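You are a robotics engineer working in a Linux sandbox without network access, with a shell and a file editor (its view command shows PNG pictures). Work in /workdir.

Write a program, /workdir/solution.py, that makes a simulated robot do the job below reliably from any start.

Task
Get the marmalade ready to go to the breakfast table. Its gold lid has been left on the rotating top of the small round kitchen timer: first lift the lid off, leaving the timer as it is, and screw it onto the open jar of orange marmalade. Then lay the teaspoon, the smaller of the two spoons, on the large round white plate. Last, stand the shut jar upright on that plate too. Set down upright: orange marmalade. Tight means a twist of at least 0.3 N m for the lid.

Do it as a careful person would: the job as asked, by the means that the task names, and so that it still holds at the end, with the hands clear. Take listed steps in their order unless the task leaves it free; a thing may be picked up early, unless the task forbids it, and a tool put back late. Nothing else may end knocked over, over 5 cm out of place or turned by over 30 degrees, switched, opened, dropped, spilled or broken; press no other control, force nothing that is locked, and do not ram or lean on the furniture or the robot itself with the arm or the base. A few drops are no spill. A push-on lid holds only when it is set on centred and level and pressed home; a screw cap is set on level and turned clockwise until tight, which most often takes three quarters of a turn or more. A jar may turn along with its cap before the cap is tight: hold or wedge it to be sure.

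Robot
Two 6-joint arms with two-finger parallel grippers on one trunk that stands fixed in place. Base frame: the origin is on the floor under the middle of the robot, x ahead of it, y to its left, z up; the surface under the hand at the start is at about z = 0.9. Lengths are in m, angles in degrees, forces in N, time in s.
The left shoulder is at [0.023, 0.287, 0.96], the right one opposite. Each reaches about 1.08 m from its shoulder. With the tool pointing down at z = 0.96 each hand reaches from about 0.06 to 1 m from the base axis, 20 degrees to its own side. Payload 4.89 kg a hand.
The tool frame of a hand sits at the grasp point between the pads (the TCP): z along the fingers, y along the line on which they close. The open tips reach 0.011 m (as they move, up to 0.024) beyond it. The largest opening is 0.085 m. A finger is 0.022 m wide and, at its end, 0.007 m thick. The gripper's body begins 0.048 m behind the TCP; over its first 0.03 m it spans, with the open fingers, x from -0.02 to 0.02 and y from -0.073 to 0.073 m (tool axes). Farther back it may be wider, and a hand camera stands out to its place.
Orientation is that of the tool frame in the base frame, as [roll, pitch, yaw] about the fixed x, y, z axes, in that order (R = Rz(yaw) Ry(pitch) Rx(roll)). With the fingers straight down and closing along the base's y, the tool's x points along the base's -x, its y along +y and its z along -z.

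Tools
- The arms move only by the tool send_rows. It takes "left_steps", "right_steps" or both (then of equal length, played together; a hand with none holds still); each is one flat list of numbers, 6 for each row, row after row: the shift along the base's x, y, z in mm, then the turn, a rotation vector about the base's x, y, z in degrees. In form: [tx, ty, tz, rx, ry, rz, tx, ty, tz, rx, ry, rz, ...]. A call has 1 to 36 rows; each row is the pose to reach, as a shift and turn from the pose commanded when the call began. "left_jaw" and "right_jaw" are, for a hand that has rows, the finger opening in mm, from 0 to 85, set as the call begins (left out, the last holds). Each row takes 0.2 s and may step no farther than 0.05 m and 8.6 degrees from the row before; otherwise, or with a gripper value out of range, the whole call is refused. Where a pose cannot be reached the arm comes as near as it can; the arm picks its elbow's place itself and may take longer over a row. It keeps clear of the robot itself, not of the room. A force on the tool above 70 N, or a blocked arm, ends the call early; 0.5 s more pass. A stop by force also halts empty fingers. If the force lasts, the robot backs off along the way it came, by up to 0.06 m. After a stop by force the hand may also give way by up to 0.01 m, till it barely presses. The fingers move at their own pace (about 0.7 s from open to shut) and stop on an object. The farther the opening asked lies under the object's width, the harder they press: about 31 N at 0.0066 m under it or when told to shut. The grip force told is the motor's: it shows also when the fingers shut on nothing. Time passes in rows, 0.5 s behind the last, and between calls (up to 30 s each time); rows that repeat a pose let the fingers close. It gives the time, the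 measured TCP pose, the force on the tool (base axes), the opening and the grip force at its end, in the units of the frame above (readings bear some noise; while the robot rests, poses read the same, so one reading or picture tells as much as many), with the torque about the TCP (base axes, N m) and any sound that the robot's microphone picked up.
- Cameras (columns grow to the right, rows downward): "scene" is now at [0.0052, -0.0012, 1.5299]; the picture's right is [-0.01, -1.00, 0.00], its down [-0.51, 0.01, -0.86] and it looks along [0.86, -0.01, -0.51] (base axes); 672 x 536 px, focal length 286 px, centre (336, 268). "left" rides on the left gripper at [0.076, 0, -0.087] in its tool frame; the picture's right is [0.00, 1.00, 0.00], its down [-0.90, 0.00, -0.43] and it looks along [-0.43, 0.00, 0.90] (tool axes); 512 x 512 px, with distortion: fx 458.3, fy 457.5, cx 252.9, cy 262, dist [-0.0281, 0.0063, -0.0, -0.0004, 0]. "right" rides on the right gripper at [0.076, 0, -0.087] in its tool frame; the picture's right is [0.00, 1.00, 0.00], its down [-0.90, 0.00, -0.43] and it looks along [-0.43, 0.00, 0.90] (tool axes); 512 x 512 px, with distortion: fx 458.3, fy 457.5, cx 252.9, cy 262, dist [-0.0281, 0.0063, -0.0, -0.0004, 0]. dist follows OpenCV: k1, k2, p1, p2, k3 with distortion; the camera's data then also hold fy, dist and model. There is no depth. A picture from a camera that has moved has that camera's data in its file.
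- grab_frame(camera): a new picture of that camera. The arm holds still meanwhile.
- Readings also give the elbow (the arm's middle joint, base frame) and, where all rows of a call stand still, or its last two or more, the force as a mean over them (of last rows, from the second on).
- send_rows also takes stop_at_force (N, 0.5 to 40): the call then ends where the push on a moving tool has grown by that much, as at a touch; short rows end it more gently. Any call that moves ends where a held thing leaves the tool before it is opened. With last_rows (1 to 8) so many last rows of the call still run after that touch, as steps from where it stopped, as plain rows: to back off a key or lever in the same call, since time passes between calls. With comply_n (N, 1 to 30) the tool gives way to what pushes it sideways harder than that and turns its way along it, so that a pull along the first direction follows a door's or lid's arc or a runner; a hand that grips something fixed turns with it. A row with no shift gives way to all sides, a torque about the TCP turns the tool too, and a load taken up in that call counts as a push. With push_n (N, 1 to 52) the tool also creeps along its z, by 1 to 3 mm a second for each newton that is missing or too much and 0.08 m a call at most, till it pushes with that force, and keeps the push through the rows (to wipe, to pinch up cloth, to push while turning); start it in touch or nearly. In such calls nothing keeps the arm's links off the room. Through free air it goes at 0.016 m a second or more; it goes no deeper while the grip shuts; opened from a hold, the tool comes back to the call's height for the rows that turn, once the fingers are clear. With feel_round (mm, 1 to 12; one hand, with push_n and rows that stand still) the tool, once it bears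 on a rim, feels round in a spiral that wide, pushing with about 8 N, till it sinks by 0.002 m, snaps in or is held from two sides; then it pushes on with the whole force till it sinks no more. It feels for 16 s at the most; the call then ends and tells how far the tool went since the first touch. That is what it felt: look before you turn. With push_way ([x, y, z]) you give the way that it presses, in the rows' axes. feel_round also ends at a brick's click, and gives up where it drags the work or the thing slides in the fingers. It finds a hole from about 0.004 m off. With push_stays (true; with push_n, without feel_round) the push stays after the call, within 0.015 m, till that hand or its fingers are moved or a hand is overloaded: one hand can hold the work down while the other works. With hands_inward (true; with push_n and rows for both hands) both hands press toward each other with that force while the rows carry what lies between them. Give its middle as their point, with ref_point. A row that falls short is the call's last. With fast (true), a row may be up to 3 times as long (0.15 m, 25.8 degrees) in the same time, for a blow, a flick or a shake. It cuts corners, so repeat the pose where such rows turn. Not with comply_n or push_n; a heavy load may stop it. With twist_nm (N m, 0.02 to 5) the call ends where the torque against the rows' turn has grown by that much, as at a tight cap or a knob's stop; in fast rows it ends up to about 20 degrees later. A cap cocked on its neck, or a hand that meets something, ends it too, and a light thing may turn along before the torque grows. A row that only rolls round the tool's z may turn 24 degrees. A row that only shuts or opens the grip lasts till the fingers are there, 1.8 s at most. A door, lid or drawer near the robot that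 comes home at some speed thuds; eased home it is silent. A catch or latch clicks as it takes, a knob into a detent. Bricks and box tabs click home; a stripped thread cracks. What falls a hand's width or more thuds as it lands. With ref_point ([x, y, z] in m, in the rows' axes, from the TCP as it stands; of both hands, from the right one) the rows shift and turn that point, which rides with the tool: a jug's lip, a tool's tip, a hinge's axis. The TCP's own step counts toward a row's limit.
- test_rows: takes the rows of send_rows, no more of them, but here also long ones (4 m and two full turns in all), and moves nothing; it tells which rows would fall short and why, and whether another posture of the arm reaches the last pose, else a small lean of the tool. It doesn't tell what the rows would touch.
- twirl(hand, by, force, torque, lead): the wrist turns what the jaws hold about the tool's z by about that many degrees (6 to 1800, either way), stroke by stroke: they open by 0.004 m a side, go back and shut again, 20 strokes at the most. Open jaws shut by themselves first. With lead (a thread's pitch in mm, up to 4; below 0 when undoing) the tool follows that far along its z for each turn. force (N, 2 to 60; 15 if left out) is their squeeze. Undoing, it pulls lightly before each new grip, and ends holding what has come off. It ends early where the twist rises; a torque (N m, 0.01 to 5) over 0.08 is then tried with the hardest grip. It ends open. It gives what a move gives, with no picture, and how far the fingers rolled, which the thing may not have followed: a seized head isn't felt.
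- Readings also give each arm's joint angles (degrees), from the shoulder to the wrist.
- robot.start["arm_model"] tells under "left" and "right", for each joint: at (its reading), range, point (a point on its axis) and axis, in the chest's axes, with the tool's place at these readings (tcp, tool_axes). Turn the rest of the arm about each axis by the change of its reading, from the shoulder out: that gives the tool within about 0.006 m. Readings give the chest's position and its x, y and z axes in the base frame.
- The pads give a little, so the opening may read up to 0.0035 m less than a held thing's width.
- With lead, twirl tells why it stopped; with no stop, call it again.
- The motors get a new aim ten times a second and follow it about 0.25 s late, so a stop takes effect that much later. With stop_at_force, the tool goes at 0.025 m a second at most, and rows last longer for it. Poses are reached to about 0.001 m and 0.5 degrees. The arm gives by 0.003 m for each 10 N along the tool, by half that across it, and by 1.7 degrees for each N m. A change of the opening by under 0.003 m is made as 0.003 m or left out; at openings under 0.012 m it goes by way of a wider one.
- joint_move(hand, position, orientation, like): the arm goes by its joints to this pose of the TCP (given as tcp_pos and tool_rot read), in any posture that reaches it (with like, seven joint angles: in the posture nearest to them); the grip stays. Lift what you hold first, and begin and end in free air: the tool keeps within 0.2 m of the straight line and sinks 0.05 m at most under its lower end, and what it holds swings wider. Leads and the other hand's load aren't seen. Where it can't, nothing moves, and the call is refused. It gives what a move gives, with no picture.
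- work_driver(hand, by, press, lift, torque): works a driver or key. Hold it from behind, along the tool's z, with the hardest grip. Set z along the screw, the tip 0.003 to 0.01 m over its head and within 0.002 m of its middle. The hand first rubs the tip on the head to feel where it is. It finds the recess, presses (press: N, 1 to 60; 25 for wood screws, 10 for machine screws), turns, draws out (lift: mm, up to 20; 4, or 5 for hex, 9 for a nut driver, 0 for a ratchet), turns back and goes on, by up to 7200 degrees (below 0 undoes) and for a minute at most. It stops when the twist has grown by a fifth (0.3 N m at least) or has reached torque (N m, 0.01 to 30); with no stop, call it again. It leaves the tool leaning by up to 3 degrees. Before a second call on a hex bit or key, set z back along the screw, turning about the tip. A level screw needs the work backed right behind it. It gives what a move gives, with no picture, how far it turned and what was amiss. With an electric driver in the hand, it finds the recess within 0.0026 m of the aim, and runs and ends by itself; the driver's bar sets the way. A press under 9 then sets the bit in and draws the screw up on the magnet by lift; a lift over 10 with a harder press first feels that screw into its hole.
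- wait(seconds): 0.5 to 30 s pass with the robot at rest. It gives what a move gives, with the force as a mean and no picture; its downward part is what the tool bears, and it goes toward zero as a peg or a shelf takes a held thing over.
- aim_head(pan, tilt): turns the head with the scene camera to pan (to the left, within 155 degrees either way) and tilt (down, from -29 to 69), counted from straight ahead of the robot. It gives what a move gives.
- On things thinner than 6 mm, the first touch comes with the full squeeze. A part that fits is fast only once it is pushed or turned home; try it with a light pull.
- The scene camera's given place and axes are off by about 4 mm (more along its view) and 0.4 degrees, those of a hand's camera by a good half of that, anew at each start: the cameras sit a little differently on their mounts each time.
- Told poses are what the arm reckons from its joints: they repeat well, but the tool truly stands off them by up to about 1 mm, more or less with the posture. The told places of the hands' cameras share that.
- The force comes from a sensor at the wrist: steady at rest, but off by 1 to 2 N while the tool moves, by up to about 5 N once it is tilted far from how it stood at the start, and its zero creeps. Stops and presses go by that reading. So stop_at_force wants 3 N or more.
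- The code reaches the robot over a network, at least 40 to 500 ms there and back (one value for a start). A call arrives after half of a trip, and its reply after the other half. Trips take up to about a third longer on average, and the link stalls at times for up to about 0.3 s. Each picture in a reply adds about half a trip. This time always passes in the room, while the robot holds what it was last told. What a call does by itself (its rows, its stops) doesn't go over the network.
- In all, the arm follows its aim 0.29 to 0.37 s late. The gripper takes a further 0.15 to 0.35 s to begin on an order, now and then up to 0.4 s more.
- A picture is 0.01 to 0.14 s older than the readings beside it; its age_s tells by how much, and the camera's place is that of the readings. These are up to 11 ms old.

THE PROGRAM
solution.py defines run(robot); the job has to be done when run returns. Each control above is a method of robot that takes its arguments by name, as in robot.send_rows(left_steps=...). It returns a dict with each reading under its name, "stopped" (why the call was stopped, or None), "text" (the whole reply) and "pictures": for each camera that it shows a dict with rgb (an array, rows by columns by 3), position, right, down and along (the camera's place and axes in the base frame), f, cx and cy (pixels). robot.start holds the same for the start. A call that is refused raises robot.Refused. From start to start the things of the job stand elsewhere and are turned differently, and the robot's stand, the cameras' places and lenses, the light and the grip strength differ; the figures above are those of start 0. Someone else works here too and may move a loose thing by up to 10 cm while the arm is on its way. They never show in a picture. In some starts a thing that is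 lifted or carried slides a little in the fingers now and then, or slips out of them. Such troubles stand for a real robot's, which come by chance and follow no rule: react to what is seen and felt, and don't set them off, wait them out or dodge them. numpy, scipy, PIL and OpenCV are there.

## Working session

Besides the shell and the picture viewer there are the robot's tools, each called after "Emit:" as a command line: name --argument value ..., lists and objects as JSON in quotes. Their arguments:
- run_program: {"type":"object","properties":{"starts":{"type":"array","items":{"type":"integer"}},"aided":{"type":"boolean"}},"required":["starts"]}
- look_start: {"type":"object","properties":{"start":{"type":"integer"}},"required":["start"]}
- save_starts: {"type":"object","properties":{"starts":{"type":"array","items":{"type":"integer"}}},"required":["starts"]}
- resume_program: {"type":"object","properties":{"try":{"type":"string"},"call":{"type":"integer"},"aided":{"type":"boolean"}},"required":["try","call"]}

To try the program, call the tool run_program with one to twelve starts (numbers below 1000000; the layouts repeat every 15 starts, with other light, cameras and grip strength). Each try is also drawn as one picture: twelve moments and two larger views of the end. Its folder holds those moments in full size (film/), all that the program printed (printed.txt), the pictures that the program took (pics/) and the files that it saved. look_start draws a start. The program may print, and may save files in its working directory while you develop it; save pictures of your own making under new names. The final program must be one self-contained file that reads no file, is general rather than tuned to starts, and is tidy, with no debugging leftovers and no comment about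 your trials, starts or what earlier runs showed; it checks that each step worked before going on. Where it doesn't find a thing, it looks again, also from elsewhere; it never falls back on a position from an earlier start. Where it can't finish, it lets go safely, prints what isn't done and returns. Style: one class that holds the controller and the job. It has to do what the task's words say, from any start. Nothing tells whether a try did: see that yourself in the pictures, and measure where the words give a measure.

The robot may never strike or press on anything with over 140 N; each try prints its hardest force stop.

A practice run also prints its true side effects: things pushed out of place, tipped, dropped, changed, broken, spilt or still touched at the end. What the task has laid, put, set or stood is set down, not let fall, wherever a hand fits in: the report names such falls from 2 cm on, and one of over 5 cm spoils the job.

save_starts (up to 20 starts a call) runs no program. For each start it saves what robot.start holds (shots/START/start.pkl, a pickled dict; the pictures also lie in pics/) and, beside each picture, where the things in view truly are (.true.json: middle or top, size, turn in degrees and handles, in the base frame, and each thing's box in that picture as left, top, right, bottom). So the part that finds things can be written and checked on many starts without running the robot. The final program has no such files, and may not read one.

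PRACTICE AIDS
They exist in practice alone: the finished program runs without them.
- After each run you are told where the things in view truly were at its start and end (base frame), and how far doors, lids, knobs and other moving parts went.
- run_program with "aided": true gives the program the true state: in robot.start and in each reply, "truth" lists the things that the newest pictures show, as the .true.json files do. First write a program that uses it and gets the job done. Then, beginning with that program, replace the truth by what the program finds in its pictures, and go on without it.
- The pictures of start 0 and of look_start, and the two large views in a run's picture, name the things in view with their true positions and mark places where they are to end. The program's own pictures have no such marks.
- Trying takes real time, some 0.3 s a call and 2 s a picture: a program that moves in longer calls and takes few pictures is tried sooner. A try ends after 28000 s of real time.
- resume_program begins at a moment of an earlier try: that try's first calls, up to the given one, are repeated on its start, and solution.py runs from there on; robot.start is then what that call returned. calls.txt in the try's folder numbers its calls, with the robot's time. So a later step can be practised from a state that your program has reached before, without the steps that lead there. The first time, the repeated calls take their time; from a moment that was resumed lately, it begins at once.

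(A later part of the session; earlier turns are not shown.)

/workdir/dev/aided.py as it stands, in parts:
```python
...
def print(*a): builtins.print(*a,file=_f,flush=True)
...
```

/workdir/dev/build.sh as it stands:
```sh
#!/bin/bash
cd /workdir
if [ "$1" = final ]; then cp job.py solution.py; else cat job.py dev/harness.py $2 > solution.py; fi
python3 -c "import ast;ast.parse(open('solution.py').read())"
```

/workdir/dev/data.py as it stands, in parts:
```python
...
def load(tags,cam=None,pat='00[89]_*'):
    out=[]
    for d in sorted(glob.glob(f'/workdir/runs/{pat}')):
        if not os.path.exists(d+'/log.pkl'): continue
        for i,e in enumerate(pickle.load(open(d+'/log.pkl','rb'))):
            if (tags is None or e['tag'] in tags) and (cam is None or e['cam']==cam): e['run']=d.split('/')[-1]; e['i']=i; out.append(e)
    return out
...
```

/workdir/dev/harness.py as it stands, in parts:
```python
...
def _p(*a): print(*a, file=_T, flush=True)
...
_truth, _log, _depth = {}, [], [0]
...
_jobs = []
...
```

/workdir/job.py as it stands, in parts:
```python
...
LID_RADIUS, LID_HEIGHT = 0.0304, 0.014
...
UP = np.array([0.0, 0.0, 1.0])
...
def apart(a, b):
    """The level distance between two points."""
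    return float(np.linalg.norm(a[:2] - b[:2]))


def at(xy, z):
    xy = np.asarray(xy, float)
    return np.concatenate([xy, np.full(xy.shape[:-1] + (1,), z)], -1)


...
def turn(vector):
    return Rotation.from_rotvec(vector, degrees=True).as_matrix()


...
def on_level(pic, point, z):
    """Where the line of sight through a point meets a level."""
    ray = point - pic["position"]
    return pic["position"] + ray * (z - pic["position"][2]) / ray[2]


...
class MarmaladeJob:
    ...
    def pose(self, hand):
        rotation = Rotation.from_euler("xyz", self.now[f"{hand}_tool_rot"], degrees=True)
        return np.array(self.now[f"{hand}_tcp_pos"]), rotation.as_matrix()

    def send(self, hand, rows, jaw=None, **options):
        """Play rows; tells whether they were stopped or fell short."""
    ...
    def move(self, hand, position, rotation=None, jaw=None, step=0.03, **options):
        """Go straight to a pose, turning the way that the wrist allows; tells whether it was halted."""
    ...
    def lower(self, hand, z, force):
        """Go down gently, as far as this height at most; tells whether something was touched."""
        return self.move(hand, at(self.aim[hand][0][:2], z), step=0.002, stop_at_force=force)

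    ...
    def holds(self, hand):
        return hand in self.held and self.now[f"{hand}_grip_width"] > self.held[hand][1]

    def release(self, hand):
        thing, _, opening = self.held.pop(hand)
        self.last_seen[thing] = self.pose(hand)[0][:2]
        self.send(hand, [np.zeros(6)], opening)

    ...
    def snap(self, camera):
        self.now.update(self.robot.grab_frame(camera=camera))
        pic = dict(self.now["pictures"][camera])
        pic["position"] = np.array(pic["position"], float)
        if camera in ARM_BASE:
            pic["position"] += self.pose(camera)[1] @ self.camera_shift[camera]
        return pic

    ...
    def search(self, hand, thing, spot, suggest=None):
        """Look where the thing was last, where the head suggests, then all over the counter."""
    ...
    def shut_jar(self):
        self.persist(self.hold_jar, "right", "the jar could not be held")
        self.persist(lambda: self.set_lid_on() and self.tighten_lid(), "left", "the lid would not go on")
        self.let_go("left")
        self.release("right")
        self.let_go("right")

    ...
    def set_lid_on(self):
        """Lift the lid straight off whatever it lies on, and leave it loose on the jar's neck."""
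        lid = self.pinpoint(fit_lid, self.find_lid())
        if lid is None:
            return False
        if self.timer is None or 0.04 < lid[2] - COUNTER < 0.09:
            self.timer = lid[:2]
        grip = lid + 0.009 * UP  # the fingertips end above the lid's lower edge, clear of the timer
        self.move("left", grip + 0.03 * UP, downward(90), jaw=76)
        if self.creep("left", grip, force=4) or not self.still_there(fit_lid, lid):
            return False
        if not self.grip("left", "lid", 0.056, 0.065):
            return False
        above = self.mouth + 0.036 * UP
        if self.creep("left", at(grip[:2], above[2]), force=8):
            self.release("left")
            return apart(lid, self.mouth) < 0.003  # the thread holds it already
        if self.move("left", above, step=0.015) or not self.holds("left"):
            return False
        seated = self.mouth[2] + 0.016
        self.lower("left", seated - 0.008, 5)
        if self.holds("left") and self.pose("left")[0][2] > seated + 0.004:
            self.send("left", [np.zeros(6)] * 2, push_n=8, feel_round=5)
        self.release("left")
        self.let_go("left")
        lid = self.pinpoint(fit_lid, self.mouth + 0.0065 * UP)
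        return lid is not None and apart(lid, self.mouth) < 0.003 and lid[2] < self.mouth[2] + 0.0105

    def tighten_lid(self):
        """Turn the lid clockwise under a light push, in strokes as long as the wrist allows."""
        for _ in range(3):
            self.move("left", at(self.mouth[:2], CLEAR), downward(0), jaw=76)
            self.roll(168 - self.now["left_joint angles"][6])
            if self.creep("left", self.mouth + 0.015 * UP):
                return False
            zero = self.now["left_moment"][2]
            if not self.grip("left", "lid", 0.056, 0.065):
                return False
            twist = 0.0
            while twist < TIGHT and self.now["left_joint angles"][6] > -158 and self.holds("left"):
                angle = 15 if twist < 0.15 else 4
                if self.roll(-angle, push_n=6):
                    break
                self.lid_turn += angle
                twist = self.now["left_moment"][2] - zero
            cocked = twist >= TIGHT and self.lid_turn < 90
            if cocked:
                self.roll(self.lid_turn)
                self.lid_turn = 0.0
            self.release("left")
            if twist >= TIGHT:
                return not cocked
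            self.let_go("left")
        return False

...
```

```bash
cd /workdir; grep -lE "set_lid_on -> False|tighten_lid -> False|hold_jar -> False" runs/0*/trace.txt; python3 - <<'E'
import glob,pickle,re,numpy as np
out=[]
for d in sorted(glob.glob('runs/01[45]_*')+glob.glob('runs/029_*')+glob.glob('runs/030_*')):
    t=open(d+'/trace.txt').read()
    m=re.search(r'#(\d+) pic(\d+) tighten_lid -> True',t)
    if not m: continue
    mz=re.findall(r"push_n.*Mz ([0-9.]+)",t[:m.start()])[-1]
    L=pickle.load(open(d+'/log.pkl','rb'))
    rel=lambda e:(e['truth']['lid']['yaw']-e['truth']['orange marmalade jar']['yaw']+180)%360-180
    out.append(f"{d[14:]}:{mz},{rel(L[int(m[2])+2]):.0f},{rel(L[-1]):.0f}")
print(' '.join(out))
E
```

```text
runs/011_start5/trace.txt
15:0.53,20,21 19:0.51,-132,-132 22:0.55,87,86 23:0.55,-54,-53 25:0.55,7,7 26:0.55,-39,-39 27:0.51,-127,-127 31:0.56,47,46 33:0.55,-79,-80 36:0.55,161,161 39:0.57,-118,-118 44:0.53,173,172 45:0.54,21,23 47:0.55,-125,-125 50:0.55,72,73 53:0.5,-48,-48 57:0.56,-130,-130 58:0.57,-52,-52 61:0.54,47,47 63:0.51,-79,-80 66:0.55,162,162 70:0.56,8,8 71:0.54,-38,-37 74:0.5,176,176 101:0.57,-38,-38 102:0.51,-130,-130 103:0.54,-53,-54 104:0.58,170,170 106:0.56,47,47 108:0.56,-80,-81 105:0.51,20,20 107:0.51,-124,-124 109:0.57,-136,-136 110:0.49,71,71 111:0.51,165,166 112:0.54,81,81 113:0.54,-53,-52 114:0.55,-117,-117
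```

```bash
cd /workdir && cat > dev/x9.py <<'E'
_ld = [1]
_mv = MarmaladeJob.move
def _mv2(self, hand, position, rotation=None, jaw=None, step=0.03, **o):
    if _ld[0] and step == 0.015 and self.held.get('left', [0])[0] == 'lid':
        _ld[0] = 0
        f = np.random.default_rng().uniform(0, 1) ** 1.5; _p('DROP', round(f, 2))
        s = self.aim[hand][0]
        if f > 0.05: _mv(self, hand, s + f * (position - s), step=step)
        self.send(hand, [np.zeros(6)] * 3, 66)
        self.send(hand, [np.zeros(6)], 0)
        return True
    return _mv(self, hand, position, rotation, jaw, step, **o)
MarmaladeJob.move = _mv2
def _main(robot):
    j = MarmaladeJob(robot); j.now.update(robot.aim_head(pan=0, tilt=42))
    try: j.shut_jar(); print('shut')
    except RuntimeError as e: print(e)
E
dev/build.sh dev dev/x9.py
```

```text
(no output)
```

Emit:
run_program --starts '[115,116,117,118,120,122]' --aided true

```text
start 115: the program ran to its end; ended at 227 s after 120 calls; force stops 0; side effects: jam/cap on the floor; jam is still touched; picture: runs/031_start115/film.png
truly, at the start (base frame, m): orange marmalade jar middle [0.499, 0.128, 0.951], turned 5.0 degrees; teaspoon middle [0.45, -0.196, 0.907], turned -68.0 degrees; dinner plate middle [0.75, 0.06, 0.912], turned -90.0 degrees; kitchen timer middle [0.44, 0.299, 0.917], turned -82.0 degrees; lid middle [0.44, 0.299, 0.964], turned -82.0 degrees; dial middle [0.44, 0.299, 0.948], turned to 0.0 degrees (shut 0.0, open 355.0); mug middle [0.74, -0.27, 0.947], turned -125.0 degrees; spoon middle [0.755, 0.435, 0.909], turned -16.0 degrees; cereal bowl middle [0.815, 0.315, 0.934], turned -90.0 degrees; fork middle [0.775, 0.525, 0.911], turned 18.0 degrees; milk pan middle [0.76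, 0.72, 0.949], turned 90.0 degrees; kettle switch middle [0.903, -0.225, 0.938], turned to 0.0 degrees (shut 0.0, open 14.0); tumbler middle [0.6, -0.47, 0.946], turned -90.0 degrees; cutlery drawer middle [0.609, 0.25, 0.754], slid to 0.0 (shut 0.0, open 0.4)
truly, at the end (base frame, m): orange marmalade jar middle [0.5, 0.128, 0.951], turned 5.0 degrees; teaspoon middle [0.45, -0.196, 0.907], turned -68.0 degrees; dinner plate middle [0.75, 0.06, 0.912], turned -90.0 degrees; kitchen timer middle [0.44, 0.299, 0.917], turned -82.0 degrees; dial middle [0.44, 0.299, 0.948], turned to 0.0 degrees (shut 0.0, open 355.0); cutlery drawer middle [0.609, 0.25, 0.754], slid to 0.0 (shut 0.0, open 0.4); spoon middle [0.755, 0.435, 0.909], turned -16.0 degrees; cereal bowl middle [0.815, 0.315, 0.934], turned -90.0 degrees; fork middle [0.775, 0.525, 0.911], turned 18.0 degrees; used juice glass middle [0.96, 0.49, 0.946], turned -90.0 degrees; milk pan middle [0.76, 0.72, 0.949], turned 90.0 degrees; utensil drawer middle [0.608, 0.25, 0.6], slid to 0.0 (shut 0.0, open 0.4); sugar bowl lid middle [1.075, 0.4, 0.976], turned -90.0 degrees; teapot lid middle [1.031, 0.196, 1.029], turned -78.0 degrees; sugar bowl middle [1.075, 0.4, 0.932], turned -90.0 degrees; teapot middle [1.03, 0.2, 0.959], turned -78.0 degrees
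truly, parts that move: dial turns from 0 (shut) to 355 (open) degrees: 0 at the start, 0 to 0 on the way, 0 at the end; kettle switch turns from 0 (shut) to 14 (open) degrees: 0 at the start, 0 to 0 on the way, 0 at the end; cutlery drawer slides from 0 (shut) to 400 (open) mm: 0 at the start, 0 to 0 on the way, 0 at the end; utensil drawer slides from 0 (shut) to 400 (open) mm: 0 at the start, 0 to 0 on the way, 0 at the end; kettle lid turns from 0 (shut) to 82 (open) degrees: -0 at the start, -0 to -0 on the way, -0 at the end
the lid was not found

start 116: the program ran to its end; ended at 194 s after 98 calls; force stops 0; side effects: none; picture: runs/031_start116/film.png
truly, at the start (base frame, m): orange marmalade jar middle [0.577, 0.009, 0.951], turned -8.0 degrees; teaspoon middle [0.556, -0.243, 0.907], turned 75.0 degrees; dinner plate middle [0.8, 0.01, 0.912], turned -90.0 degrees; kitchen timer middle [0.493, 0.21, 0.917], turned -141.0 degrees; lid middle [0.493, 0.21, 0.964], turned -141.0 degrees; dial middle [0.493, 0.21, 0.948], turned to 0.0 degrees (shut 0.0, open 355.0)
truly, at the end (base frame, m): orange marmalade jar middle [0.578, 0.009, 0.951], turned -8.0 degrees; teaspoon middle [0.556, -0.243, 0.907], turned 75.0 degrees; dinner plate middle [0.8, 0.01, 0.912], turned -90.0 degrees; kitchen timer middle [0.493, 0.21, 0.917], turned -141.0 degrees; lid middle [0.578, 0.009, 1.0], turned -40.0 degrees; dial middle [0.493, 0.21, 0.948], turned to 0.0 degrees (shut 0.0, open 355.0); mug middle [0.79, -0.32, 0.947], turned -125.0 degrees; cutlery drawer middle [0.659, 0.2, 0.754], slid to 0.0 (shut 0.0, open 0.4); cereal bowl middle [0.865, 0.265, 0.934], turned -90.0 degrees; kettle switch middle [0.953, -0.275, 0.938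], turned to 0.0 degrees (shut 0.0, open 14.0)
truly, parts that move: dial turns from 0 (shut) to 355 (open) degrees: 0 at the start, 0 to 0 on the way, 0 at the end; cutlery drawer slides from 0 (shut) to 400 (open) mm: 0 at the start, 0 to 0 on the way, 0 at the end; kettle switch turns from 0 (shut) to 14 (open) degrees: 0 at the start, 0 to 0 on the way, 0 at the end; utensil drawer slides from 0 (shut) to 400 (open) mm: 0 at the start, 0 to 0 on the way, 0 at the end
shut

start 117: the program ran to its end; ended at 294 s after 149 calls; force stops 0; side effects: jam is still touched; picture: runs/031_start117/film.png
truly, at the start (base frame, m): orange marmalade jar middle [0.576, 0.048, 0.951], turned -15.0 degrees; teaspoon middle [0.796, -0.164, 0.907], turned 8.0 degrees; dinner plate middle [0.852, 0.021, 0.912], turned 91.0 degrees; kitchen timer middle [0.619, 0.174, 0.917], turned 120.0 degrees; lid middle [0.619, 0.174, 0.964], turned 120.0 degrees; dial middle [0.619, 0.174, 0.948], turned to 0.0 degrees (shut 0.0, open 355.0); tumbler middle [0.7, -0.52, 0.946], turned -90.0 degrees; mug middle [0.84, -0.32, 0.947], turned -125.0 degrees; cutlery drawer middle [0.709, 0.2, 0.754], slid to 0.0 (shut 0.0, open 0.4)
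truly, at the end (base frame, m): orange marmalade jar middle [0.576, 0.048, 0.951], turned -15.0 degrees; teaspoon middle [0.796, -0.164, 0.907], turned 8.0 degrees; dinner plate middle [0.852, 0.021, 0.912], turned 91.0 degrees; kitchen timer middle [0.619, 0.174, 0.917], turned 120.0 degrees; lid middle [0.703, 0.092, 0.931], turned -180.0 degrees; dial middle [0.619, 0.174, 0.948], turned to 0.0 degrees (shut 0.0, open 355.0); cutlery drawer middle [0.709, 0.2, 0.754], slid to 0.0 (shut 0.0, open 0.4); utensil drawer middle [0.708, 0.2, 0.6], slid to 0.0 (shut 0.0, open 0.4); cereal bowl middle [0.915, 0.265, 0.934], turned -90.0 degrees; mug middle [0.84, -0.32, 0.947], turned -125.0 degrees
truly, parts that move: dial turns from 0 (shut) to 355 (open) degrees: 0 at the start, 0 to 0 on the way, 0 at the end; cutlery drawer slides from 0 (shut) to 400 (open) mm: 0 at the start, 0 to 0 on the way, 0 at the end; utensil drawer slides from 0 (shut) to 400 (open) mm: 0 at the start, 0 to 0 on the way, 0 at the end; kettle switch turns from 0 (shut) to 14 (open) degrees: 0 at the start, 0 to 0 on the way, 0 at the end; kettle lid turns from 0 (shut) to 82 (open) degrees: -0 at the start, -0 to -0 on the way, -0 at the end
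the lid would not go on

start 118: the program ran to its end; ended at 817 s after 282 calls; force stops 0; side effects: jam is still touched; picture: runs/031_start118/film.png
truly, at the start (base frame, m): orange marmalade jar middle [0.51, 0.019, 0.951], turned 31.0 degrees; teaspoon middle [0.598, -0.178, 0.907], turned -168.0 degrees; dinner plate middle [0.8, 0.01, 0.912], turned -90.0 degrees; kitchen timer middle [0.65, 0.244, 0.917], turned -118.0 degrees; lid middle [0.65, 0.244, 0.964], turned -118.0 degrees; dial middle [0.65, 0.244, 0.948], turned to 0.0 degrees (shut 0.0, open 355.0); mug middle [0.79, -0.32, 0.947], turned -125.0 degrees; tumbler middle [0.65, -0.52, 0.946], turned -90.0 degrees; cereal bowl middle [0.865, 0.265, 0.934], turned -90.0 degrees
truly, at the end (base frame, m): orange marmalade jar middle [0.51, 0.018, 0.951], turned 29.0 degrees; teaspoon middle [0.598, -0.178, 0.907], turned -168.0 degrees; dinner plate middle [0.8, 0.01, 0.912], turned -90.0 degrees; kitchen timer middle [0.65, 0.244, 0.917], turned -118.0 degrees; lid middle [0.507, 0.013, 1.01], turned -70.0 degrees; dial middle [0.65, 0.244, 0.948], turned to 0.0 degrees (shut 0.0, open 355.0); cutlery drawer middle [0.659, 0.2, 0.754], slid to 0.0 (shut 0.0, open 0.4); utensil drawer middle [0.658, 0.2, 0.6], slid to 0.0 (shut 0.0, open 0.4); cereal bowl middle [0.865, 0.265, 0.934], turned -90.0 degrees; mug middle [0.79, -0.32, 0.947], turned -125.0 degrees
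truly, parts that move: dial turns from 0 (shut) to 355 (open) degrees: 0 at the start, 0 to 0 on the way, 0 at the end; cutlery drawer slides from 0 (shut) to 400 (open) mm: 0 at the start, 0 to 0 on the way, 0 at the end; utensil drawer slides from 0 (shut) to 400 (open) mm: 0 at the start, 0 to 0 on the way, 0 at the end
the lid would not go on

start 120: the program ran to its end; ended at 356 s after 172 calls; force stops 0; side effects: jam is still touched; picture: runs/031_start120/film.png
truly, at the start (base frame, m): orange marmalade jar middle [0.6, -0.013, 0.951], turned 6.0 degrees; teaspoon middle [0.561, -0.205, 0.907], turned -109.0 degrees; dinner plate middle [0.85, -0.04, 0.912], turned -90.0 degrees; kitchen timer middle [0.619, 0.137, 0.917], turned -70.0 degrees; lid middle [0.619, 0.137, 0.964], turned -70.0 degrees; dial middle [0.619, 0.137, 0.948], turned to 0.0 degrees (shut 0.0, open 355.0); tumbler middle [0.7, -0.57, 0.946], turned -90.0 degrees
truly, at the end (base frame, m): orange marmalade jar middle [0.599, -0.013, 0.951], turned 7.0 degrees; teaspoon middle [0.561, -0.205, 0.907], turned -109.0 degrees; dinner plate middle [0.85, -0.04, 0.912], turned -90.0 degrees; kitchen timer middle [0.619, 0.137, 0.917], turned -70.0 degrees; lid middle [0.607, 0.055, 0.907], turned 55.0 degrees; dial middle [0.619, 0.137, 0.948], turned to 0.1 degrees (shut 0.0, open 355.0); cutlery drawer middle [0.709, 0.15, 0.754], slid to 0.0 (shut 0.0, open 0.4); cereal bowl middle [0.915, 0.215, 0.934], turned -90.0 degrees; utensil drawer middle [0.708, 0.15, 0.6], slid to 0.0 (shut 0.0, open 0.4); mug middle [0.84, -0.37, 0.947], turned -125.0 degrees; spoon middle [0.855, 0.335, 0.909], turned -16.0 degrees
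truly, parts that move: dial turns from 0 (shut) to 355 (open) degrees: 0 at the start, 0 to 0.1 on the way, 0.1 at the end; cutlery drawer slides from 0 (shut) to 400 (open) mm: 0 at the start, 0 to 0 on the way, 0 at the end; utensil drawer slides from 0 (shut) to 400 (open) mm: 0 at the start, 0 to 0 on the way, 0 at the end
the lid would not go on

start 122: the program ran to its end; ended at 726 s after 282 calls; force stops 0; side effects: jam is still touched; picture: runs/031_start122/film.png
truly, at the start (base frame, m): orange marmalade jar middle [0.576, -0.028, 0.951], turned -76.0 degrees; teaspoon middle [0.632, -0.275, 0.907], turned -179.0 degrees; dinner plate middle [0.85, 0.01, 0.912], turned -90.0 degrees; kitchen timer middle [0.709, 0.227, 0.917], turned 62.0 degrees; lid middle [0.709, 0.227, 0.964], turned 62.0 degrees; dial middle [0.709, 0.227, 0.948], turned to 0.0 degrees (shut 0.0, open 355.0); mug middle [0.84, -0.32, 0.947], turned -125.0 degrees; cutlery drawer middle [0.709, 0.2, 0.754], slid to 0.0 (shut 0.0, open 0.4); tumbler middle [0.7, -0.52, 0.946], turned -90.0 degrees
truly, at the end (base frame, m): orange marmalade jar middle [0.576, -0.028, 0.951], turned -74.0 degrees; dinner plate middle [0.85, 0.01, 0.912], turned -90.0 degrees; kitchen timer middle [0.709, 0.227, 0.917], turned 62.0 degrees; lid middle [0.572, -0.033, 1.01], turned -114.0 degrees; dial middle [0.709, 0.227, 0.948], turned to 0.0 degrees (shut 0.0, open 355.0); cutlery drawer middle [0.709, 0.2, 0.754], slid to 0.0 (shut 0.0, open 0.4); mug middle [0.84, -0.32, 0.947], turned -125.0 degrees; utensil drawer middle [0.708, 0.2, 0.6], slid to 0.0 (shut 0.0, open 0.4); cereal bowl middle [0.915, 0.265, 0.934], turned -90.0 degrees
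truly, parts that move: dial turns from 0 (shut) to 355 (open) degrees: 0 at the start, 0 to 0 on the way, 0 at the end; cutlery drawer slides from 0 (shut) to 400 (open) mm: 0 at the start, 0 to 0 on the way, 0 at the end; utensil drawer slides from 0 (shut) to 400 (open) mm: 0 at the start, 0 to 0 on the way, 0 at the end
the lid would not go on
```

```bash
cd /workdir; python3 - <<'E'
import glob,re
out=[]
for d in sorted(glob.glob('runs/01[1-5]_*')+glob.glob('runs/02[789]_*')+glob.glob('runs/030_*')):
    try: t=open(d+'/trace.txt').read()
    except: continue
    g=re.search(r"left \{'left_jaw': 0\} tcp \[[^\]]*, ([0-9.]+)\] w ([0-9.]+)",t)
    m=re.search(r"left \{'stop_at_force': 5\} tcp \[[^\]]*, (1\.0[0-9]+)\] w ([0-9.]+)",t)
    if not(g and m): continue
    seg=t[g.end():m.start()]
    l=re.findall(r"truth lid \[[^\]]*, ([0-9.]+)\] yaw \S+ tilt (\d+)",seg)
    out.append(f"{d[14:]}:{1000*(float(m[2])-float(g[2])):.1f}/{m[1][2:]}/"+','.join(f"{a[2:]}t{b}" for a,b in l[-3:-1]))
print(' '.join(out))
E
grep -E "DROP|truth lid|STOP" runs/031_start120/trace.txt | cut -c1-170 | head -12;  grep -E "DROP|truth lid" runs/031_start118/trace.txt | cut -c1-170 | head -8; grep -hE "DROP" runs/031_*/trace.txt
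```

```text
5:0.0/0271/022t0,022t0 1:0.0/0197/022t0,022t0 13:0.0/0192/022t0,022t0 14:0.2/022/022t0,02t0 2:0.0/0195/023t0,022t0 3:0.0/0186/023t0,023t0 5:0.0/0194/022t0,022t0 6:0.0/0184/023t0,023t0 9:0.0/0201/022t0,022t0 15:0.0/0202/021t0,021t0 19:0.0/0196/022t0,022t0 22:-0.7/0212/022t0,02t0 23:-0.3/0175/022t0,022t0 25:0.0/0198/021t0,022t0 26:0.0/0132/022t0,028t1 27:0.0/0191/022t0,022t0 31:0.0/0196/022t0,022t0 33:0.0/0197/022t0,022t0 36:0.0/0189/023t0,023t0 39:0.0/0196/022t0,022t0 44:0.0/02/022t0,022t0 45:0.0/0189/023t0,023t0 47:0.0/0295/022t0,019t0 50:0.0/019/022t0,023t0 53:0.0/0193/022t0,022t0 57:0.0/0184/023t0,023t0 58:0.0/0192/022t0,022t0 61:0.0/0196/022t0,022t0 63:0.0/0191/022t0,022t0 66:0.0/0191/022t0,022t0 70:0.0/0195/022t0,022t0 71:0.0/0198/022t0,021t0 74:0.0/0197/022t0,021t0 76:-0.8/0161/022t0,025t0 78:0.0/0188/023t0,022t0 80:0.0/0194/022t0,022t0 82:0.0/0206/021t1,021t1 84:0.0/0198/022t0,021t0 86:0.0/0196/022t0,022t0 88:0.0/0192/023t0,022t0 89:0.0/0191/022t0,022t0 90:0.0/0196/022t0,022t0 92:0.0/0194/022t0,022t0 94:0.0/0203/021t0,021t0 96:0.0/0195/021t0,022t0 101:0.0/0194/022t0,022t0 102:0.0/0189/023t0,023t0 103:0.0/0197/021t0,022t0 104:0.0/0192/022t0,023t0 106:0.0/0197/022t0,022t0 108:0.0/0192/022t0,022t0 105:0.0/0196/022t0,022t0 107:0.0/0197/022t0,022t0 109:0.0/0191/022t0,022t0 110:0.0/0192/022t0,022t0 111:0.0/0185/023t0,023t0 112:0.0/0192/022t0,022t0 113:0.0/0198/022t0,021t0 114:0.0/0192/022t0,022t0
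      truth lid [0.618, 0.137, 1.022] yaw -70.0 tilt 0
DROP 0.35
      truth lid [0.611, 0.085, 1.022] yaw -70.0 tilt 0
      truth lid [0.607, 0.055, 0.907] yaw 55.0 tilt 180
      truth lid [0.65, 0.244, 1.022] yaw -118.0 tilt 0
DROP 0.86
      truth lid [0.53, 0.051, 1.022] yaw -118.0 tilt 0
      truth lid [0.618, 0.176, 0.907] yaw -73.0 tilt 180
      truth lid [0.618, 0.177, 1.017] yaw -72.0 tilt 180
      truth lid [0.511, 0.02, 1.017] yaw -72.0 tilt 180
      truth lid [0.51, 0.02, 1.01] yaw -72.0 tilt 180
      truth lid [0.508, 0.015, 1.01] yaw -72.0 tilt 180
DROP 0.06
DROP 0.63
DROP 0.21
DROP 0.86
DROP 0.35
DROP 0.91
```

```bash
cd /workdir && cat > dev/x10.py <<'E'
_ld = [2]
_mv = MarmaladeJob.move
def _mv2(self, hand, position, rotation=None, jaw=None, step=0.03, **o):
    if _ld[0] and step == 0.015 and self.held.get('left', [0])[0] == 'lid':
        _ld[0] -= 1
        g = np.random.default_rng(); d = g.uniform(0.004, 0.014) * g.choice([-1, 1]); a = g.uniform(-10, 10); _p('SLIDE', round(d, 4), round(a))
        R = self.aim[hand][1]
        return _mv(self, hand, position + d * R[:, 0], turn(a * R[:, 1]) @ R, step=step)
    return _mv(self, hand, position, rotation, jaw, step, **o)
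MarmaladeJob.move = _mv2
def _main(robot):
    j = MarmaladeJob(robot); j.now.update(robot.aim_head(pan=0, tilt=42))
    try: j.shut_jar(); print('shut')
    except RuntimeError as e: print(e)
E
dev/build.sh dev dev/x10.py
```

```text
(no output)
```

Emit:
run_program --starts '[123,124,125,126,127,128]' --aided true

```text
start 123: the program ran to its end; ended at 257 s after 98 calls; force stops 0; side effects: jam is still touched; jam/cap is still touched; picture: runs/032_start123/film.png
truly, at the start (base frame, m): orange marmalade jar middle [0.555, -0.029, 0.951], turned 153.0 degrees; teaspoon middle [0.597, -0.22, 0.907], turned 46.0 degrees; dinner plate middle [0.8, 0.01, 0.912], turned -90.0 degrees; kitchen timer middle [0.54, 0.231, 0.917], turned -23.0 degrees; lid middle [0.54, 0.231, 0.964], turned -23.0 degrees; dial middle [0.54, 0.231, 0.948], turned to 0.0 degrees (shut 0.0, open 355.0)
truly, at the end (base frame, m): orange marmalade jar middle [0.556, -0.029, 0.952], turned 152.0 degrees; teaspoon middle [0.597, -0.22, 0.907], turned 46.0 degrees; dinner plate middle [0.8, 0.01, 0.912], turned -90.0 degrees; kitchen timer middle [0.541, 0.231, 0.917], turned -23.0 degrees; lid middle [0.555, -0.062, 0.988], turned -4.0 degrees; dial middle [0.541, 0.231, 0.948], turned to 0.0 degrees (shut 0.0, open 355.0); cutlery drawer middle [0.659, 0.2, 0.754], slid to 0.0 (shut 0.0, open 0.4); mug middle [0.79, -0.32, 0.947], turned -125.0 degrees; utensil drawer middle [0.658, 0.2, 0.6], slid to 0.0 (shut 0.0, open 0.4); cereal bowl middle [0.865, 0.265, 0.934], turned -90.0 degrees
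truly, parts that move: dial turns from 0 (shut) to 355 (open) degrees: 0 at the start, 0 to 0 on the way, 0 at the end; cutlery drawer slides from 0 (shut) to 400 (open) mm: 0 at the start, 0 to 0 on the way, 0 at the end; kettle switch turns from 0 (shut) to 14 (open) degrees: 0 at the start, 0 to 0 on the way, 0 at the end; utensil drawer slides from 0 (shut) to 400 (open) mm: 0 at the start, 0 to 0 on the way, 0 at the end; kettle lid turns from 0 (shut) to 82 (open) degrees: -0 at the start, -0 to -0 on the way, -0 at the end
the lid would not go on

start 124: the program ran to its end; ended at 178 s after 81 calls; force stops 0; side effects: none; picture: runs/032_start124/film.png
truly, at the start (base frame, m): orange marmalade jar middle [0.594, -0.023, 0.951], turned 14.0 degrees; teaspoon middle [0.57, -0.265, 0.907], turned 134.0 degrees; dinner plate middle [0.85, -0.04, 0.912], turned -90.0 degrees; kitchen timer middle [0.675, 0.235, 0.917], turned 143.0 degrees; lid middle [0.675, 0.235, 0.964], turned 143.0 degrees; dial middle [0.675, 0.235, 0.948], turned to 0.0 degrees (shut 0.0, open 355.0); mug middle [0.84, -0.37, 0.947], turned -125.0 degrees; tumbler middle [0.7, -0.57, 0.946], turned -90.0 degrees; cutlery drawer middle [0.709, 0.15, 0.754], slid to 0.0 (shut 0.0, open 0.4); cereal bowl middle [0.915, 0.215, 0.934], turned -90.0 degrees
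truly, at the end (base frame, m): orange marmalade jar middle [0.594, -0.023, 0.951], turned 16.0 degrees; teaspoon middle [0.57, -0.265, 0.907], turned 134.0 degrees; dinner plate middle [0.85, -0.04, 0.912], turned -90.0 degrees; kitchen timer middle [0.675, 0.235, 0.917], turned 143.0 degrees; lid middle [0.594, -0.023, 1.0], turned -122.0 degrees; dial middle [0.675, 0.235, 0.948], turned to 0.0 degrees (shut 0.0, open 355.0); mug middle [0.84, -0.37, 0.947], turned -125.0 degrees; cutlery drawer middle [0.709, 0.15, 0.754], slid to 0.0 (shut 0.0, open 0.4); cereal bowl middle [0.915, 0.215, 0.934], turned -90.0 degrees
truly, parts that move: dial turns from 0 (shut) to 355 (open) degrees: 0 at the start, 0 to 0 on the way, 0 at the end; cutlery drawer slides from 0 (shut) to 400 (open) mm: 0 at the start, 0 to 0 on the way, 0 at the end; utensil drawer slides from 0 (shut) to 400 (open) mm: 0 at the start, 0 to 0 on the way, 0 at the end
shut

start 125: the program ran to its end; ended at 171 s after 83 calls; force stops 0; side effects: none; picture: runs/032_start125/film.png
truly, at the start (base frame, m): orange marmalade jar middle [0.484, -0.084, 0.951], turned -122.0 degrees; teaspoon middle [0.566, -0.103, 0.907], turned -90.0 degrees; dinner plate middle [0.75, -0.04, 0.912], turned -90.0 degrees; kitchen timer middle [0.493, 0.117, 0.917], turned -146.0 degrees; lid middle [0.493, 0.117, 0.964], turned -146.0 degrees; dial middle [0.493, 0.117, 0.948], turned to 0.0 degrees (shut 0.0, open 355.0); mug middle [0.74, -0.37, 0.947], turned -125.0 degrees; tumbler middle [0.6, -0.57, 0.946], turned -90.0 degrees
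truly, at the end (base frame, m): orange marmalade jar middle [0.483, -0.084, 0.951], turned -121.0 degrees; teaspoon middle [0.566, -0.103, 0.907], turned -90.0 degrees; dinner plate middle [0.75, -0.04, 0.912], turned -90.0 degrees; kitchen timer middle [0.493, 0.117, 0.917], turned -146.0 degrees; lid middle [0.483, -0.084, 0.999], turned -56.0 degrees; dial middle [0.493, 0.117, 0.948], turned to 0.1 degrees (shut 0.0, open 355.0); mug middle [0.74, -0.37, 0.947], turned -125.0 degrees; cutlery drawer middle [0.609, 0.15, 0.754], slid to 0.0 (shut 0.0, open 0.4); tumbler middle [0.6, -0.57, 0.946], turned -90.0 degrees
truly, parts that move: dial turns from 0 (shut) to 355 (open) degrees: 0 at the start, 0 to 0.1 on the way, 0.1 at the end; cutlery drawer slides from 0 (shut) to 400 (open) mm: 0 at the start, 0 to 0 on the way, 0 at the end; utensil drawer slides from 0 (shut) to 400 (open) mm: 0 at the start, 0 to 0 on the way, 0 at the end
shut

start 126: the program ran to its end; ended at 798 s after 287 calls; force stops 0; side effects: jam is still touched; picture: runs/032_start126/film.png
truly, at the start (base frame, m): orange marmalade jar middle [0.572, 0.012, 0.951], turned -131.0 degrees; teaspoon middle [0.646, -0.27, 0.907], turned 118.0 degrees; dinner plate middle [0.85, 0.01, 0.912], turned -90.0 degrees; kitchen timer middle [0.719, 0.273, 0.917], turned -65.0 degrees; lid middle [0.719, 0.273, 0.964], turned -65.0 degrees; dial middle [0.719, 0.273, 0.948], turned to 0.0 degrees (shut 0.0, open 355.0); tumbler middle [0.7, -0.52, 0.946], turned -90.0 degrees; mug middle [0.84, -0.32, 0.947], turned -125.0 degrees
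truly, at the end (base frame, m): orange marmalade jar middle [0.571, 0.012, 0.951], turned -129.0 degrees; dinner plate middle [0.85, 0.01, 0.912], turned -90.0 degrees; kitchen timer middle [0.719, 0.273, 0.917], turned -64.0 degrees; lid middle [0.567, 0.007, 1.01], turned 51.0 degrees; cutlery drawer middle [0.709, 0.2, 0.754], slid to 0.0 (shut 0.0, open 0.4); dial middle [0.719, 0.273, 0.948], turned to 0.0 degrees (shut 0.0, open 355.0); utensil drawer middle [0.708, 0.2, 0.6], slid to 0.0 (shut 0.0, open 0.4); mug middle [0.84, -0.32, 0.947], turned -125.0 degrees; cereal bowl middle [0.915, 0.265, 0.934], turned -90.0 degrees
truly, parts that move: dial turns from 0 (shut) to 355 (open) degrees: 0 at the start, 0 to 0 on the way, 0 at the end; cutlery drawer slides from 0 (shut) to 400 (open) mm: 0 at the start, 0 to 0 on the way, 0 at the end; utensil drawer slides from 0 (shut) to 400 (open) mm: 0 at the start, 0 to 0 on the way, 0 at the end
the lid would not go on

start 127: the program ran to its end; ended at 1014 s after 533 calls; force stops 0; side effects: jam is still touched; jam/cap is still touched; picture: runs/032_start127/film.png
truly, at the start (base frame, m): orange marmalade jar middle [0.471, 0.079, 0.951], turned 73.0 degrees; teaspoon middle [0.481, -0.085, 0.907], turned 40.0 degrees; dinner plate middle [0.717, -0.017, 0.912], turned 87.0 degrees; kitchen timer middle [0.609, 0.324, 0.917], turned 60.0 degrees; lid middle [0.609, 0.324, 0.964], turned 60.0 degrees; dial middle [0.609, 0.324, 0.948], turned to 0.0 degrees (shut 0.0, open 355.0); cereal bowl middle [0.815, 0.315, 0.934], turned -90.0 degrees; cutlery drawer middle [0.609, 0.25, 0.754], slid to 0.0 (shut 0.0, open 0.4); spoon middle [0.755, 0.435, 0.909], turned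 -16.0 degrees; mug middle [0.74, -0.27, 0.947], turned -125.0 degrees
truly, at the end (base frame, m): orange marmalade jar middle [0.47, 0.079, 0.951], turned 73.0 degrees; teaspoon middle [0.481, -0.085, 0.907], turned 40.0 degrees; dinner plate middle [0.717, -0.017, 0.912], turned 87.0 degrees; kitchen timer middle [0.609, 0.324, 0.917], turned 61.0 degrees; lid middle [0.479, 0.046, 0.988], turned 40.0 degrees; dial middle [0.609, 0.324, 0.948], turned to 0.0 degrees (shut 0.0, open 355.0); cutlery drawer middle [0.609, 0.25, 0.754], slid to 0.0 (shut 0.0, open 0.4); utensil drawer middle [0.608, 0.25, 0.6], slid to 0.0 (shut 0.0, open 0.4); cereal bowl middle [0.815, 0.315, 0.934], turned -90.0 degrees; mug middle [0.74, -0.27, 0.947], turned -125.0 degrees; spoon middle [0.755, 0.435, 0.909], turned -16.0 degrees; milk pan middle [0.76, 0.72, 0.949], turned 90.0 degrees; fork middle [0.775, 0.525, 0.911], turned 18.0 degrees
truly, parts that move: dial turns from 0 (shut) to 355 (open) degrees: 0 at the start, 0 to 0 on the way, 0 at the end; cutlery drawer slides from 0 (shut) to 400 (open) mm: 0 at the start, 0 to 0 on the way, 0 at the end; utensil drawer slides from 0 (shut) to 400 (open) mm: 0 at the start, 0 to 0 on the way, 0 at the end; kettle lid turns from 0 (shut) to 82 (open) degrees: -0 at the start, -0 to -0 on the way, -0 at the end; kettle switch turns from 0 (shut) to 14 (open) degrees: 0 at the start, 0 to 0 on the way, 0 at the end
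the lid would not go on

start 128: the program ran to its end; ended at 168 s after 80 calls; force stops 0; side effects: none; picture: runs/032_start128/film.png
truly, at the start (base frame, m): orange marmalade jar middle [0.585, 0.029, 0.951], turned -118.0 degrees; teaspoon middle [0.697, -0.206, 0.907], turned 119.0 degrees; dinner plate middle [0.85, 0.06, 0.912], turned -90.0 degrees; kitchen timer middle [0.756, 0.274, 0.917], turned 95.0 degrees; lid middle [0.756, 0.274, 0.964], turned 95.0 degrees; dial middle [0.756, 0.274, 0.948], turned to 0.0 degrees (shut 0.0, open 355.0); tumbler middle [0.7, -0.47, 0.946], turned -90.0 degrees; mug middle [0.84, -0.27, 0.947], turned -125.0 degrees
truly, at the end (base frame, m): orange marmalade jar middle [0.585, 0.029, 0.951], turned -118.0 degrees; teaspoon middle [0.697, -0.206, 0.907], turned 119.0 degrees; dinner plate middle [0.85, 0.06, 0.912], turned -90.0 degrees; kitchen timer middle [0.756, 0.274, 0.917], turned 95.0 degrees; lid middle [0.585, 0.029, 1.0], turned -167.0 degrees; dial middle [0.756, 0.274, 0.948], turned to 0.1 degrees (shut 0.0, open 355.0); mug middle [0.84, -0.27, 0.947], turned -125.0 degrees; cutlery drawer middle [0.709, 0.25, 0.754], slid to 0.0 (shut 0.0, open 0.4); tumbler middle [0.7, -0.47, 0.946], turned -90.0 degrees
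truly, parts that move: dial turns from 0 (shut) to 355 (open) degrees: 0 at the start, 0 to 0.1 on the way, 0.1 at the end; cutlery drawer slides from 0 (shut) to 400 (open) mm: 0 at the start, 0 to 0 on the way, 0 at the end; kettle switch turns from 0 (shut) to 14 (open) degrees: 0 at the start, 0 to 0 on the way, 0 at the end; utensil drawer slides from 0 (shut) to 400 (open) mm: 0 at the start, 0 to 0 on the way, 0 at the end
shut
```

```bash
cd /workdir; for d in 032_start123 032_start126 032_start127; do echo == $d; grep -A7 -m1 SLIDE runs/$d/trace.txt | cut -c1-150; done; for d in 014_start26 015_start47 014_start22 027_start76 013_start14; do echo == $d; grep -B8 -m1 -E "left \{'stop_at_force': 5\} tcp" runs/$d/trace.txt | grep -E "truth lid|tcp" | cut -c1-130; done
```

```text
== 032_start123
SLIDE 0.0105 9
      truth lid [0.556, -0.042, 1.023] yaw -23.0 tilt 9
      truth lid [0.556, -0.042, 1.012] yaw -23.0 tilt 8
    #42 t88.1 left {'stop_at_force': 5} tcp [0.5557, -0.0394, 1.0291] w 0.0612 F [0.1, -0.5, 1.0] Mz 0.0 STOP stopped in row 8 (left hand): TOUCH 
      truth lid [0.556, -0.045, 1.006] yaw -22.0 tilt 16
    #43 t92.1 left {'push_n': 8, 'feel_round': 5} tcp [0.556, -0.043, 1.0226] w 0.0612 F [0.0, -0.5, 1.5] Mz 0.01 STOP stopped in row 2 (left hand): i
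      truth lid [0.555, -0.061, 0.987] yaw -8.0 tilt 70
    #44 t93.4 left {'left_jaw': 76} tcp [0.556, -0.0429, 1.0226] w 0.0759 F [-0.2, -0.2, 0.5] Mz 0.01  
== 032_start126
SLIDE -0.0067 0
      truth lid [0.571, 0.019, 1.023] yaw -64.0 tilt 1
      truth lid [0.571, 0.019, 1.01] yaw -64.0 tilt 1
    #42 t99.8 left {'stop_at_force': 5} tcp [0.5721, 0.0187, 1.0272] w 0.0599 F [0.4, -0.1, 1.2] Mz 0.04 STOP stopped in row 9 (left hand): TOUCH 
      truth lid [0.573, 0.022, 1.01] yaw -66.0 tilt 0
    #43 t117.3 left {'push_n': 8, 'feel_round': 5} tcp [0.5739, 0.0219, 1.0269] w 0.0599 F [-1.4, 1.4, 8.2] Mz -0.04  
      truth lid [0.579, 0.218, 0.907] yaw -32.0 tilt 0
    #44 t119.2 left {'left_jaw': 76} tcp [0.5738, 0.0217, 1.0271] w 0.076 F [0.2, 0.4, 0.1] Mz -0.02  
== 032_start127
SLIDE -0.006 -9
      truth lid [0.47, 0.088, 1.023] yaw 60.0 tilt 9
      truth lid [0.47, 0.088, 1.013] yaw 60.0 tilt 8
    #42 t89.9 left {'stop_at_force': 5} tcp [0.4697, 0.0841, 1.0294] w 0.0604 F [0.1, -0.5, 2.1] Mz 0.02 STOP stopped in row 9 (left hand): TOUCH 
      truth lid [0.473, 0.089, 1.009] yaw 57.0 tilt 2
    #43 t107.3 left {'push_n': 8, 'feel_round': 5} tcp [0.4728, 0.0863, 1.0258] w 0.0604 F [-1.4, 1.5, 8.9] Mz -0.07  
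      truth lid [0.479, 0.297, 0.907] yaw 53.0 tilt 0
    #44 t109.5 left {'left_jaw': 76} tcp [0.4725, 0.0862, 1.026] w 0.0764 F [0.4, -0.6, 0.7] Mz 0.0  
== 014_start26
    #39 t84.2 left {'left_jaw': 0} tcp [0.4923, 0.2098, 0.9815] w 0.0605 F [0.0, 0.1, 0.2] Mz 0.01  
      truth lid [0.493, 0.21, 1.022] yaw -141.0 tilt 0
      truth lid [0.576, 0.009, 1.028] yaw -141.0 tilt 1
      truth lid [0.576, 0.009, 1.003] yaw -141.0 tilt 0
    #42 t96.5 left {'stop_at_force': 5} tcp [0.5755, 0.009, 1.0132] w 0.0605 F [1.1, -1.4, -0.7] Mz 0.02 STOP stopped in row 17 (l
== 015_start47
    #39 t85.2 left {'left_jaw': 0} tcp [0.7095, 0.2259, 0.9812] w 0.0602 F [0.6, -0.2, -0.1] Mz 0.02  
      truth lid [0.709, 0.227, 1.022] yaw 62.0 tilt 0
      truth lid [0.576, -0.026, 1.019] yaw 64.0 tilt 0
      truth lid [0.576, -0.027, 1.01] yaw 64.0 tilt 1
    #42 t96.7 left {'stop_at_force': 5} tcp [0.5766, -0.0275, 1.0295] w 0.0602 F [0.1, -0.2, 0.4] Mz 0.02 STOP stopped in row 8 (l
== 014_start22
    #39 t74.9 left {'left_jaw': 0} tcp [0.6088, 0.3238, 0.9802] w 0.0605 F [-0.2, 0.0, 0.9] Mz 0.01  
      truth lid [0.609, 0.324, 1.022] yaw 61.0 tilt 0
      truth lid [0.47, 0.078, 1.02] yaw 64.0 tilt 0
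      truth lid [0.47, 0.079, 1.003] yaw 64.0 tilt 0
    #42 t86.5 left {'stop_at_force': 5} tcp [0.4697, 0.079, 1.0212] w 0.0598 F [-0.2, 0.4, 1.0] Mz -0.01 STOP stopped in row 12 (l
== 027_start76
    #39 t78.2 left {'left_jaw': 0} tcp [0.6591, 0.3015, 0.9803] w 0.0612 F [-0.2, -1.0, 0.4] Mz 0.01  
      truth lid [0.659, 0.302, 1.022] yaw -100.0 tilt 0
      truth lid [0.596, 0.056, 1.025] yaw -91.0 tilt 0
      truth lid [0.596, 0.056, 1.003] yaw -91.0 tilt 0
    #42 t89.9 left {'stop_at_force': 5} tcp [0.5957, 0.0555, 1.0161] w 0.0604 F [0.7, 0.2, 1.1] Mz 0.0 STOP stopped in row 15 (lef
== 013_start14
    #39 t80.4 left {'left_jaw': 0} tcp [0.7927, 0.2601, 0.9815] w 0.0601 F [0.3, -0.1, 0.5] Mz 0.01  
      truth lid [0.792, 0.261, 1.022] yaw -169.0 tilt 0
      truth lid [0.574, 0.03, 1.02] yaw -168.0 tilt 0
      truth lid [0.574, 0.029, 1.003] yaw -168.0 tilt 0
    #42 t92.9 left {'stop_at_force': 5} tcp [0.5734, 0.0288, 1.022] w 0.0603 F [-0.4, 0.3, 0.6] Mz 0.03 STOP stopped in row 12 (le
```

```bash
cd /workdir && python3 - <<'E'
import pickle,numpy as np,cv2,glob
rows=[]
for s in (2,5,9):
    L=pickle.load(open(f'runs/009_start{s}/log.pkl','rb'))
    V=[e for e in L if e.get('tag') in ('lidgrip','lidup','lidover')]
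    rows.append(np.hstack([cv2.resize(np.array(e['pic']['rgb']),(340,340),interpolation=cv2.INTER_AREA) for e in V[:3]]))
cv2.imwrite('/tmp/m2.png',np.vstack(rows)[...,::-1])
E
```

```text
(no output)
```

View /tmp/m2.png

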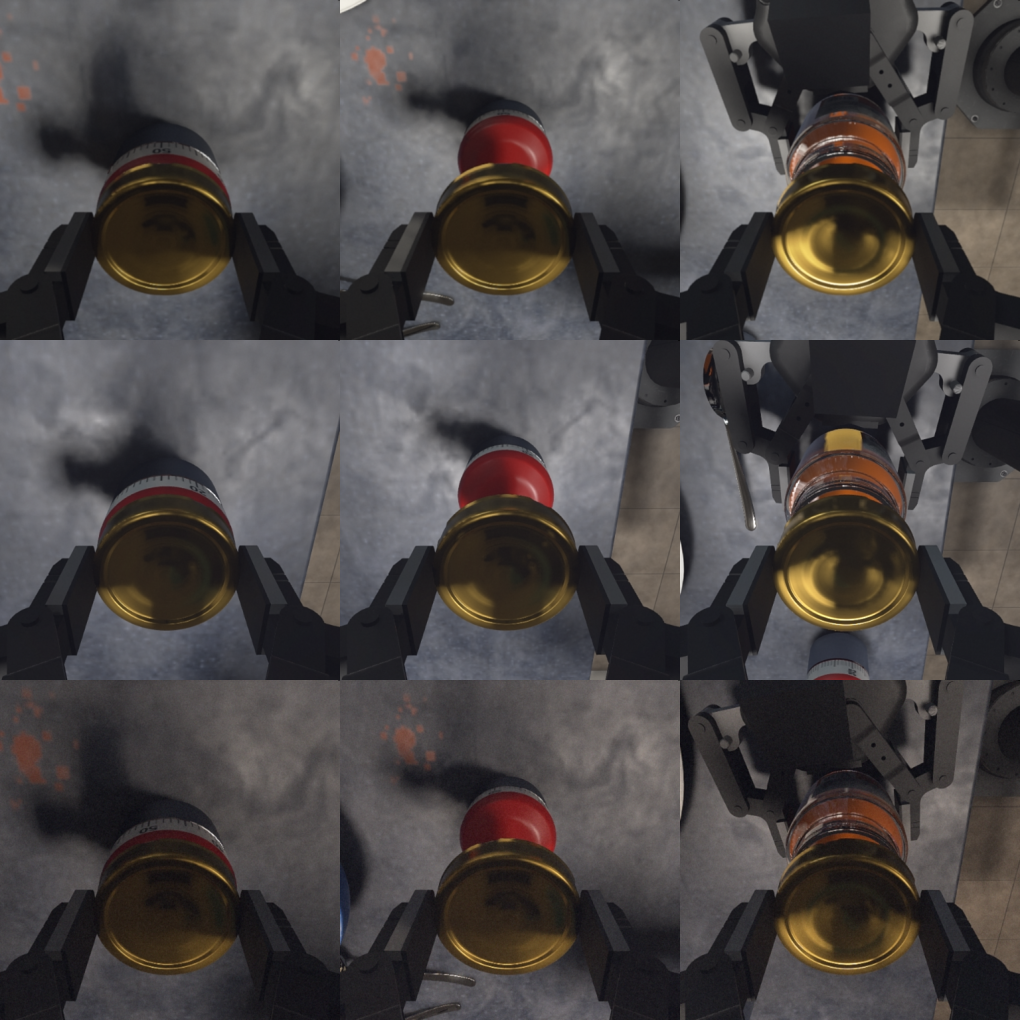

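```bash
cd /workdir && python3 - <<'E'
s=open('job.py').read()
def rep(a,b,n=1):
    global s
    assert s.count(a)==n,(a,s.count(a))
    s=s.replace(a,b)
rep('''        seated = self.mouth[2] + 0.016
        self.lower("left", seated - 0.008, 5)
        if self.holds("left") and self.pose("left")[0][2] > seated + 0.004:
            self.send("left", [np.zeros(6)] * 2, push_n=8, feel_round=5)
        self.release("left")
''','''        self.seat_lid()
        self.release("left")
''')
rep('''    def tighten_lid(self):
''','''    def seat_lid(self):
        """Lower the held lid onto the neck. Where it lands on the rim, centre it by eye, then by feel."""
        for corrections_left in range(4, -1, -1):
            self.lower("left", self.mouth[2] + 0.008, 5)
            position = self.pose("left")[0]
            if not corrections_left or not self.holds("left") or position[2] < self.mouth[2] + 0.02:
                return
            pic = self.snap("left")
            lid = fit_lid(pic, position - 0.009 * UP)
            if lid is None or lid[2] < self.mouth[2] + 0.01 and apart(lid, self.mouth) < 0.003:
                return
            miss = on_level(pic, lid, self.mouth[2] + LID_HEIGHT)[:2] - self.mouth[:2]
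            if np.linalg.norm(miss) < 0.002:
                self.send("left", [np.zeros(6)] * 2, push_n=8, feel_round=4)
                self.move("left", self.aim["left"][0] + 0.004 * UP)
            else:
                self.move("left", position + at(-miss, 0.012), step=0.005)

    def tighten_lid(self):
''')
open('job.py','w').write(s)
E
cat >> dev/x10.py <<'E'
_fl = fit_lid
def fit_lid(pic, g, levels=None):
    v = _fl(pic, g, levels)
    if sys._getframe(1).f_code.co_name == 'seat_lid':
        m = _jobs[0].mouth; t = np.array(_truth['lid']['centre']) + .007 * UP
        _p('SEAT true', np.round(1000 * (t - m), 1), _truth['lid'].get('tilt'), None if v is None else (np.round(1000 * (v - m), 1), np.round(1000 * (on_level(pic, v, m[2] + .014) - m)[:2], 1)))
    return v
E
dev/build.sh dev dev/x10.py
```

```text
(no output)
```

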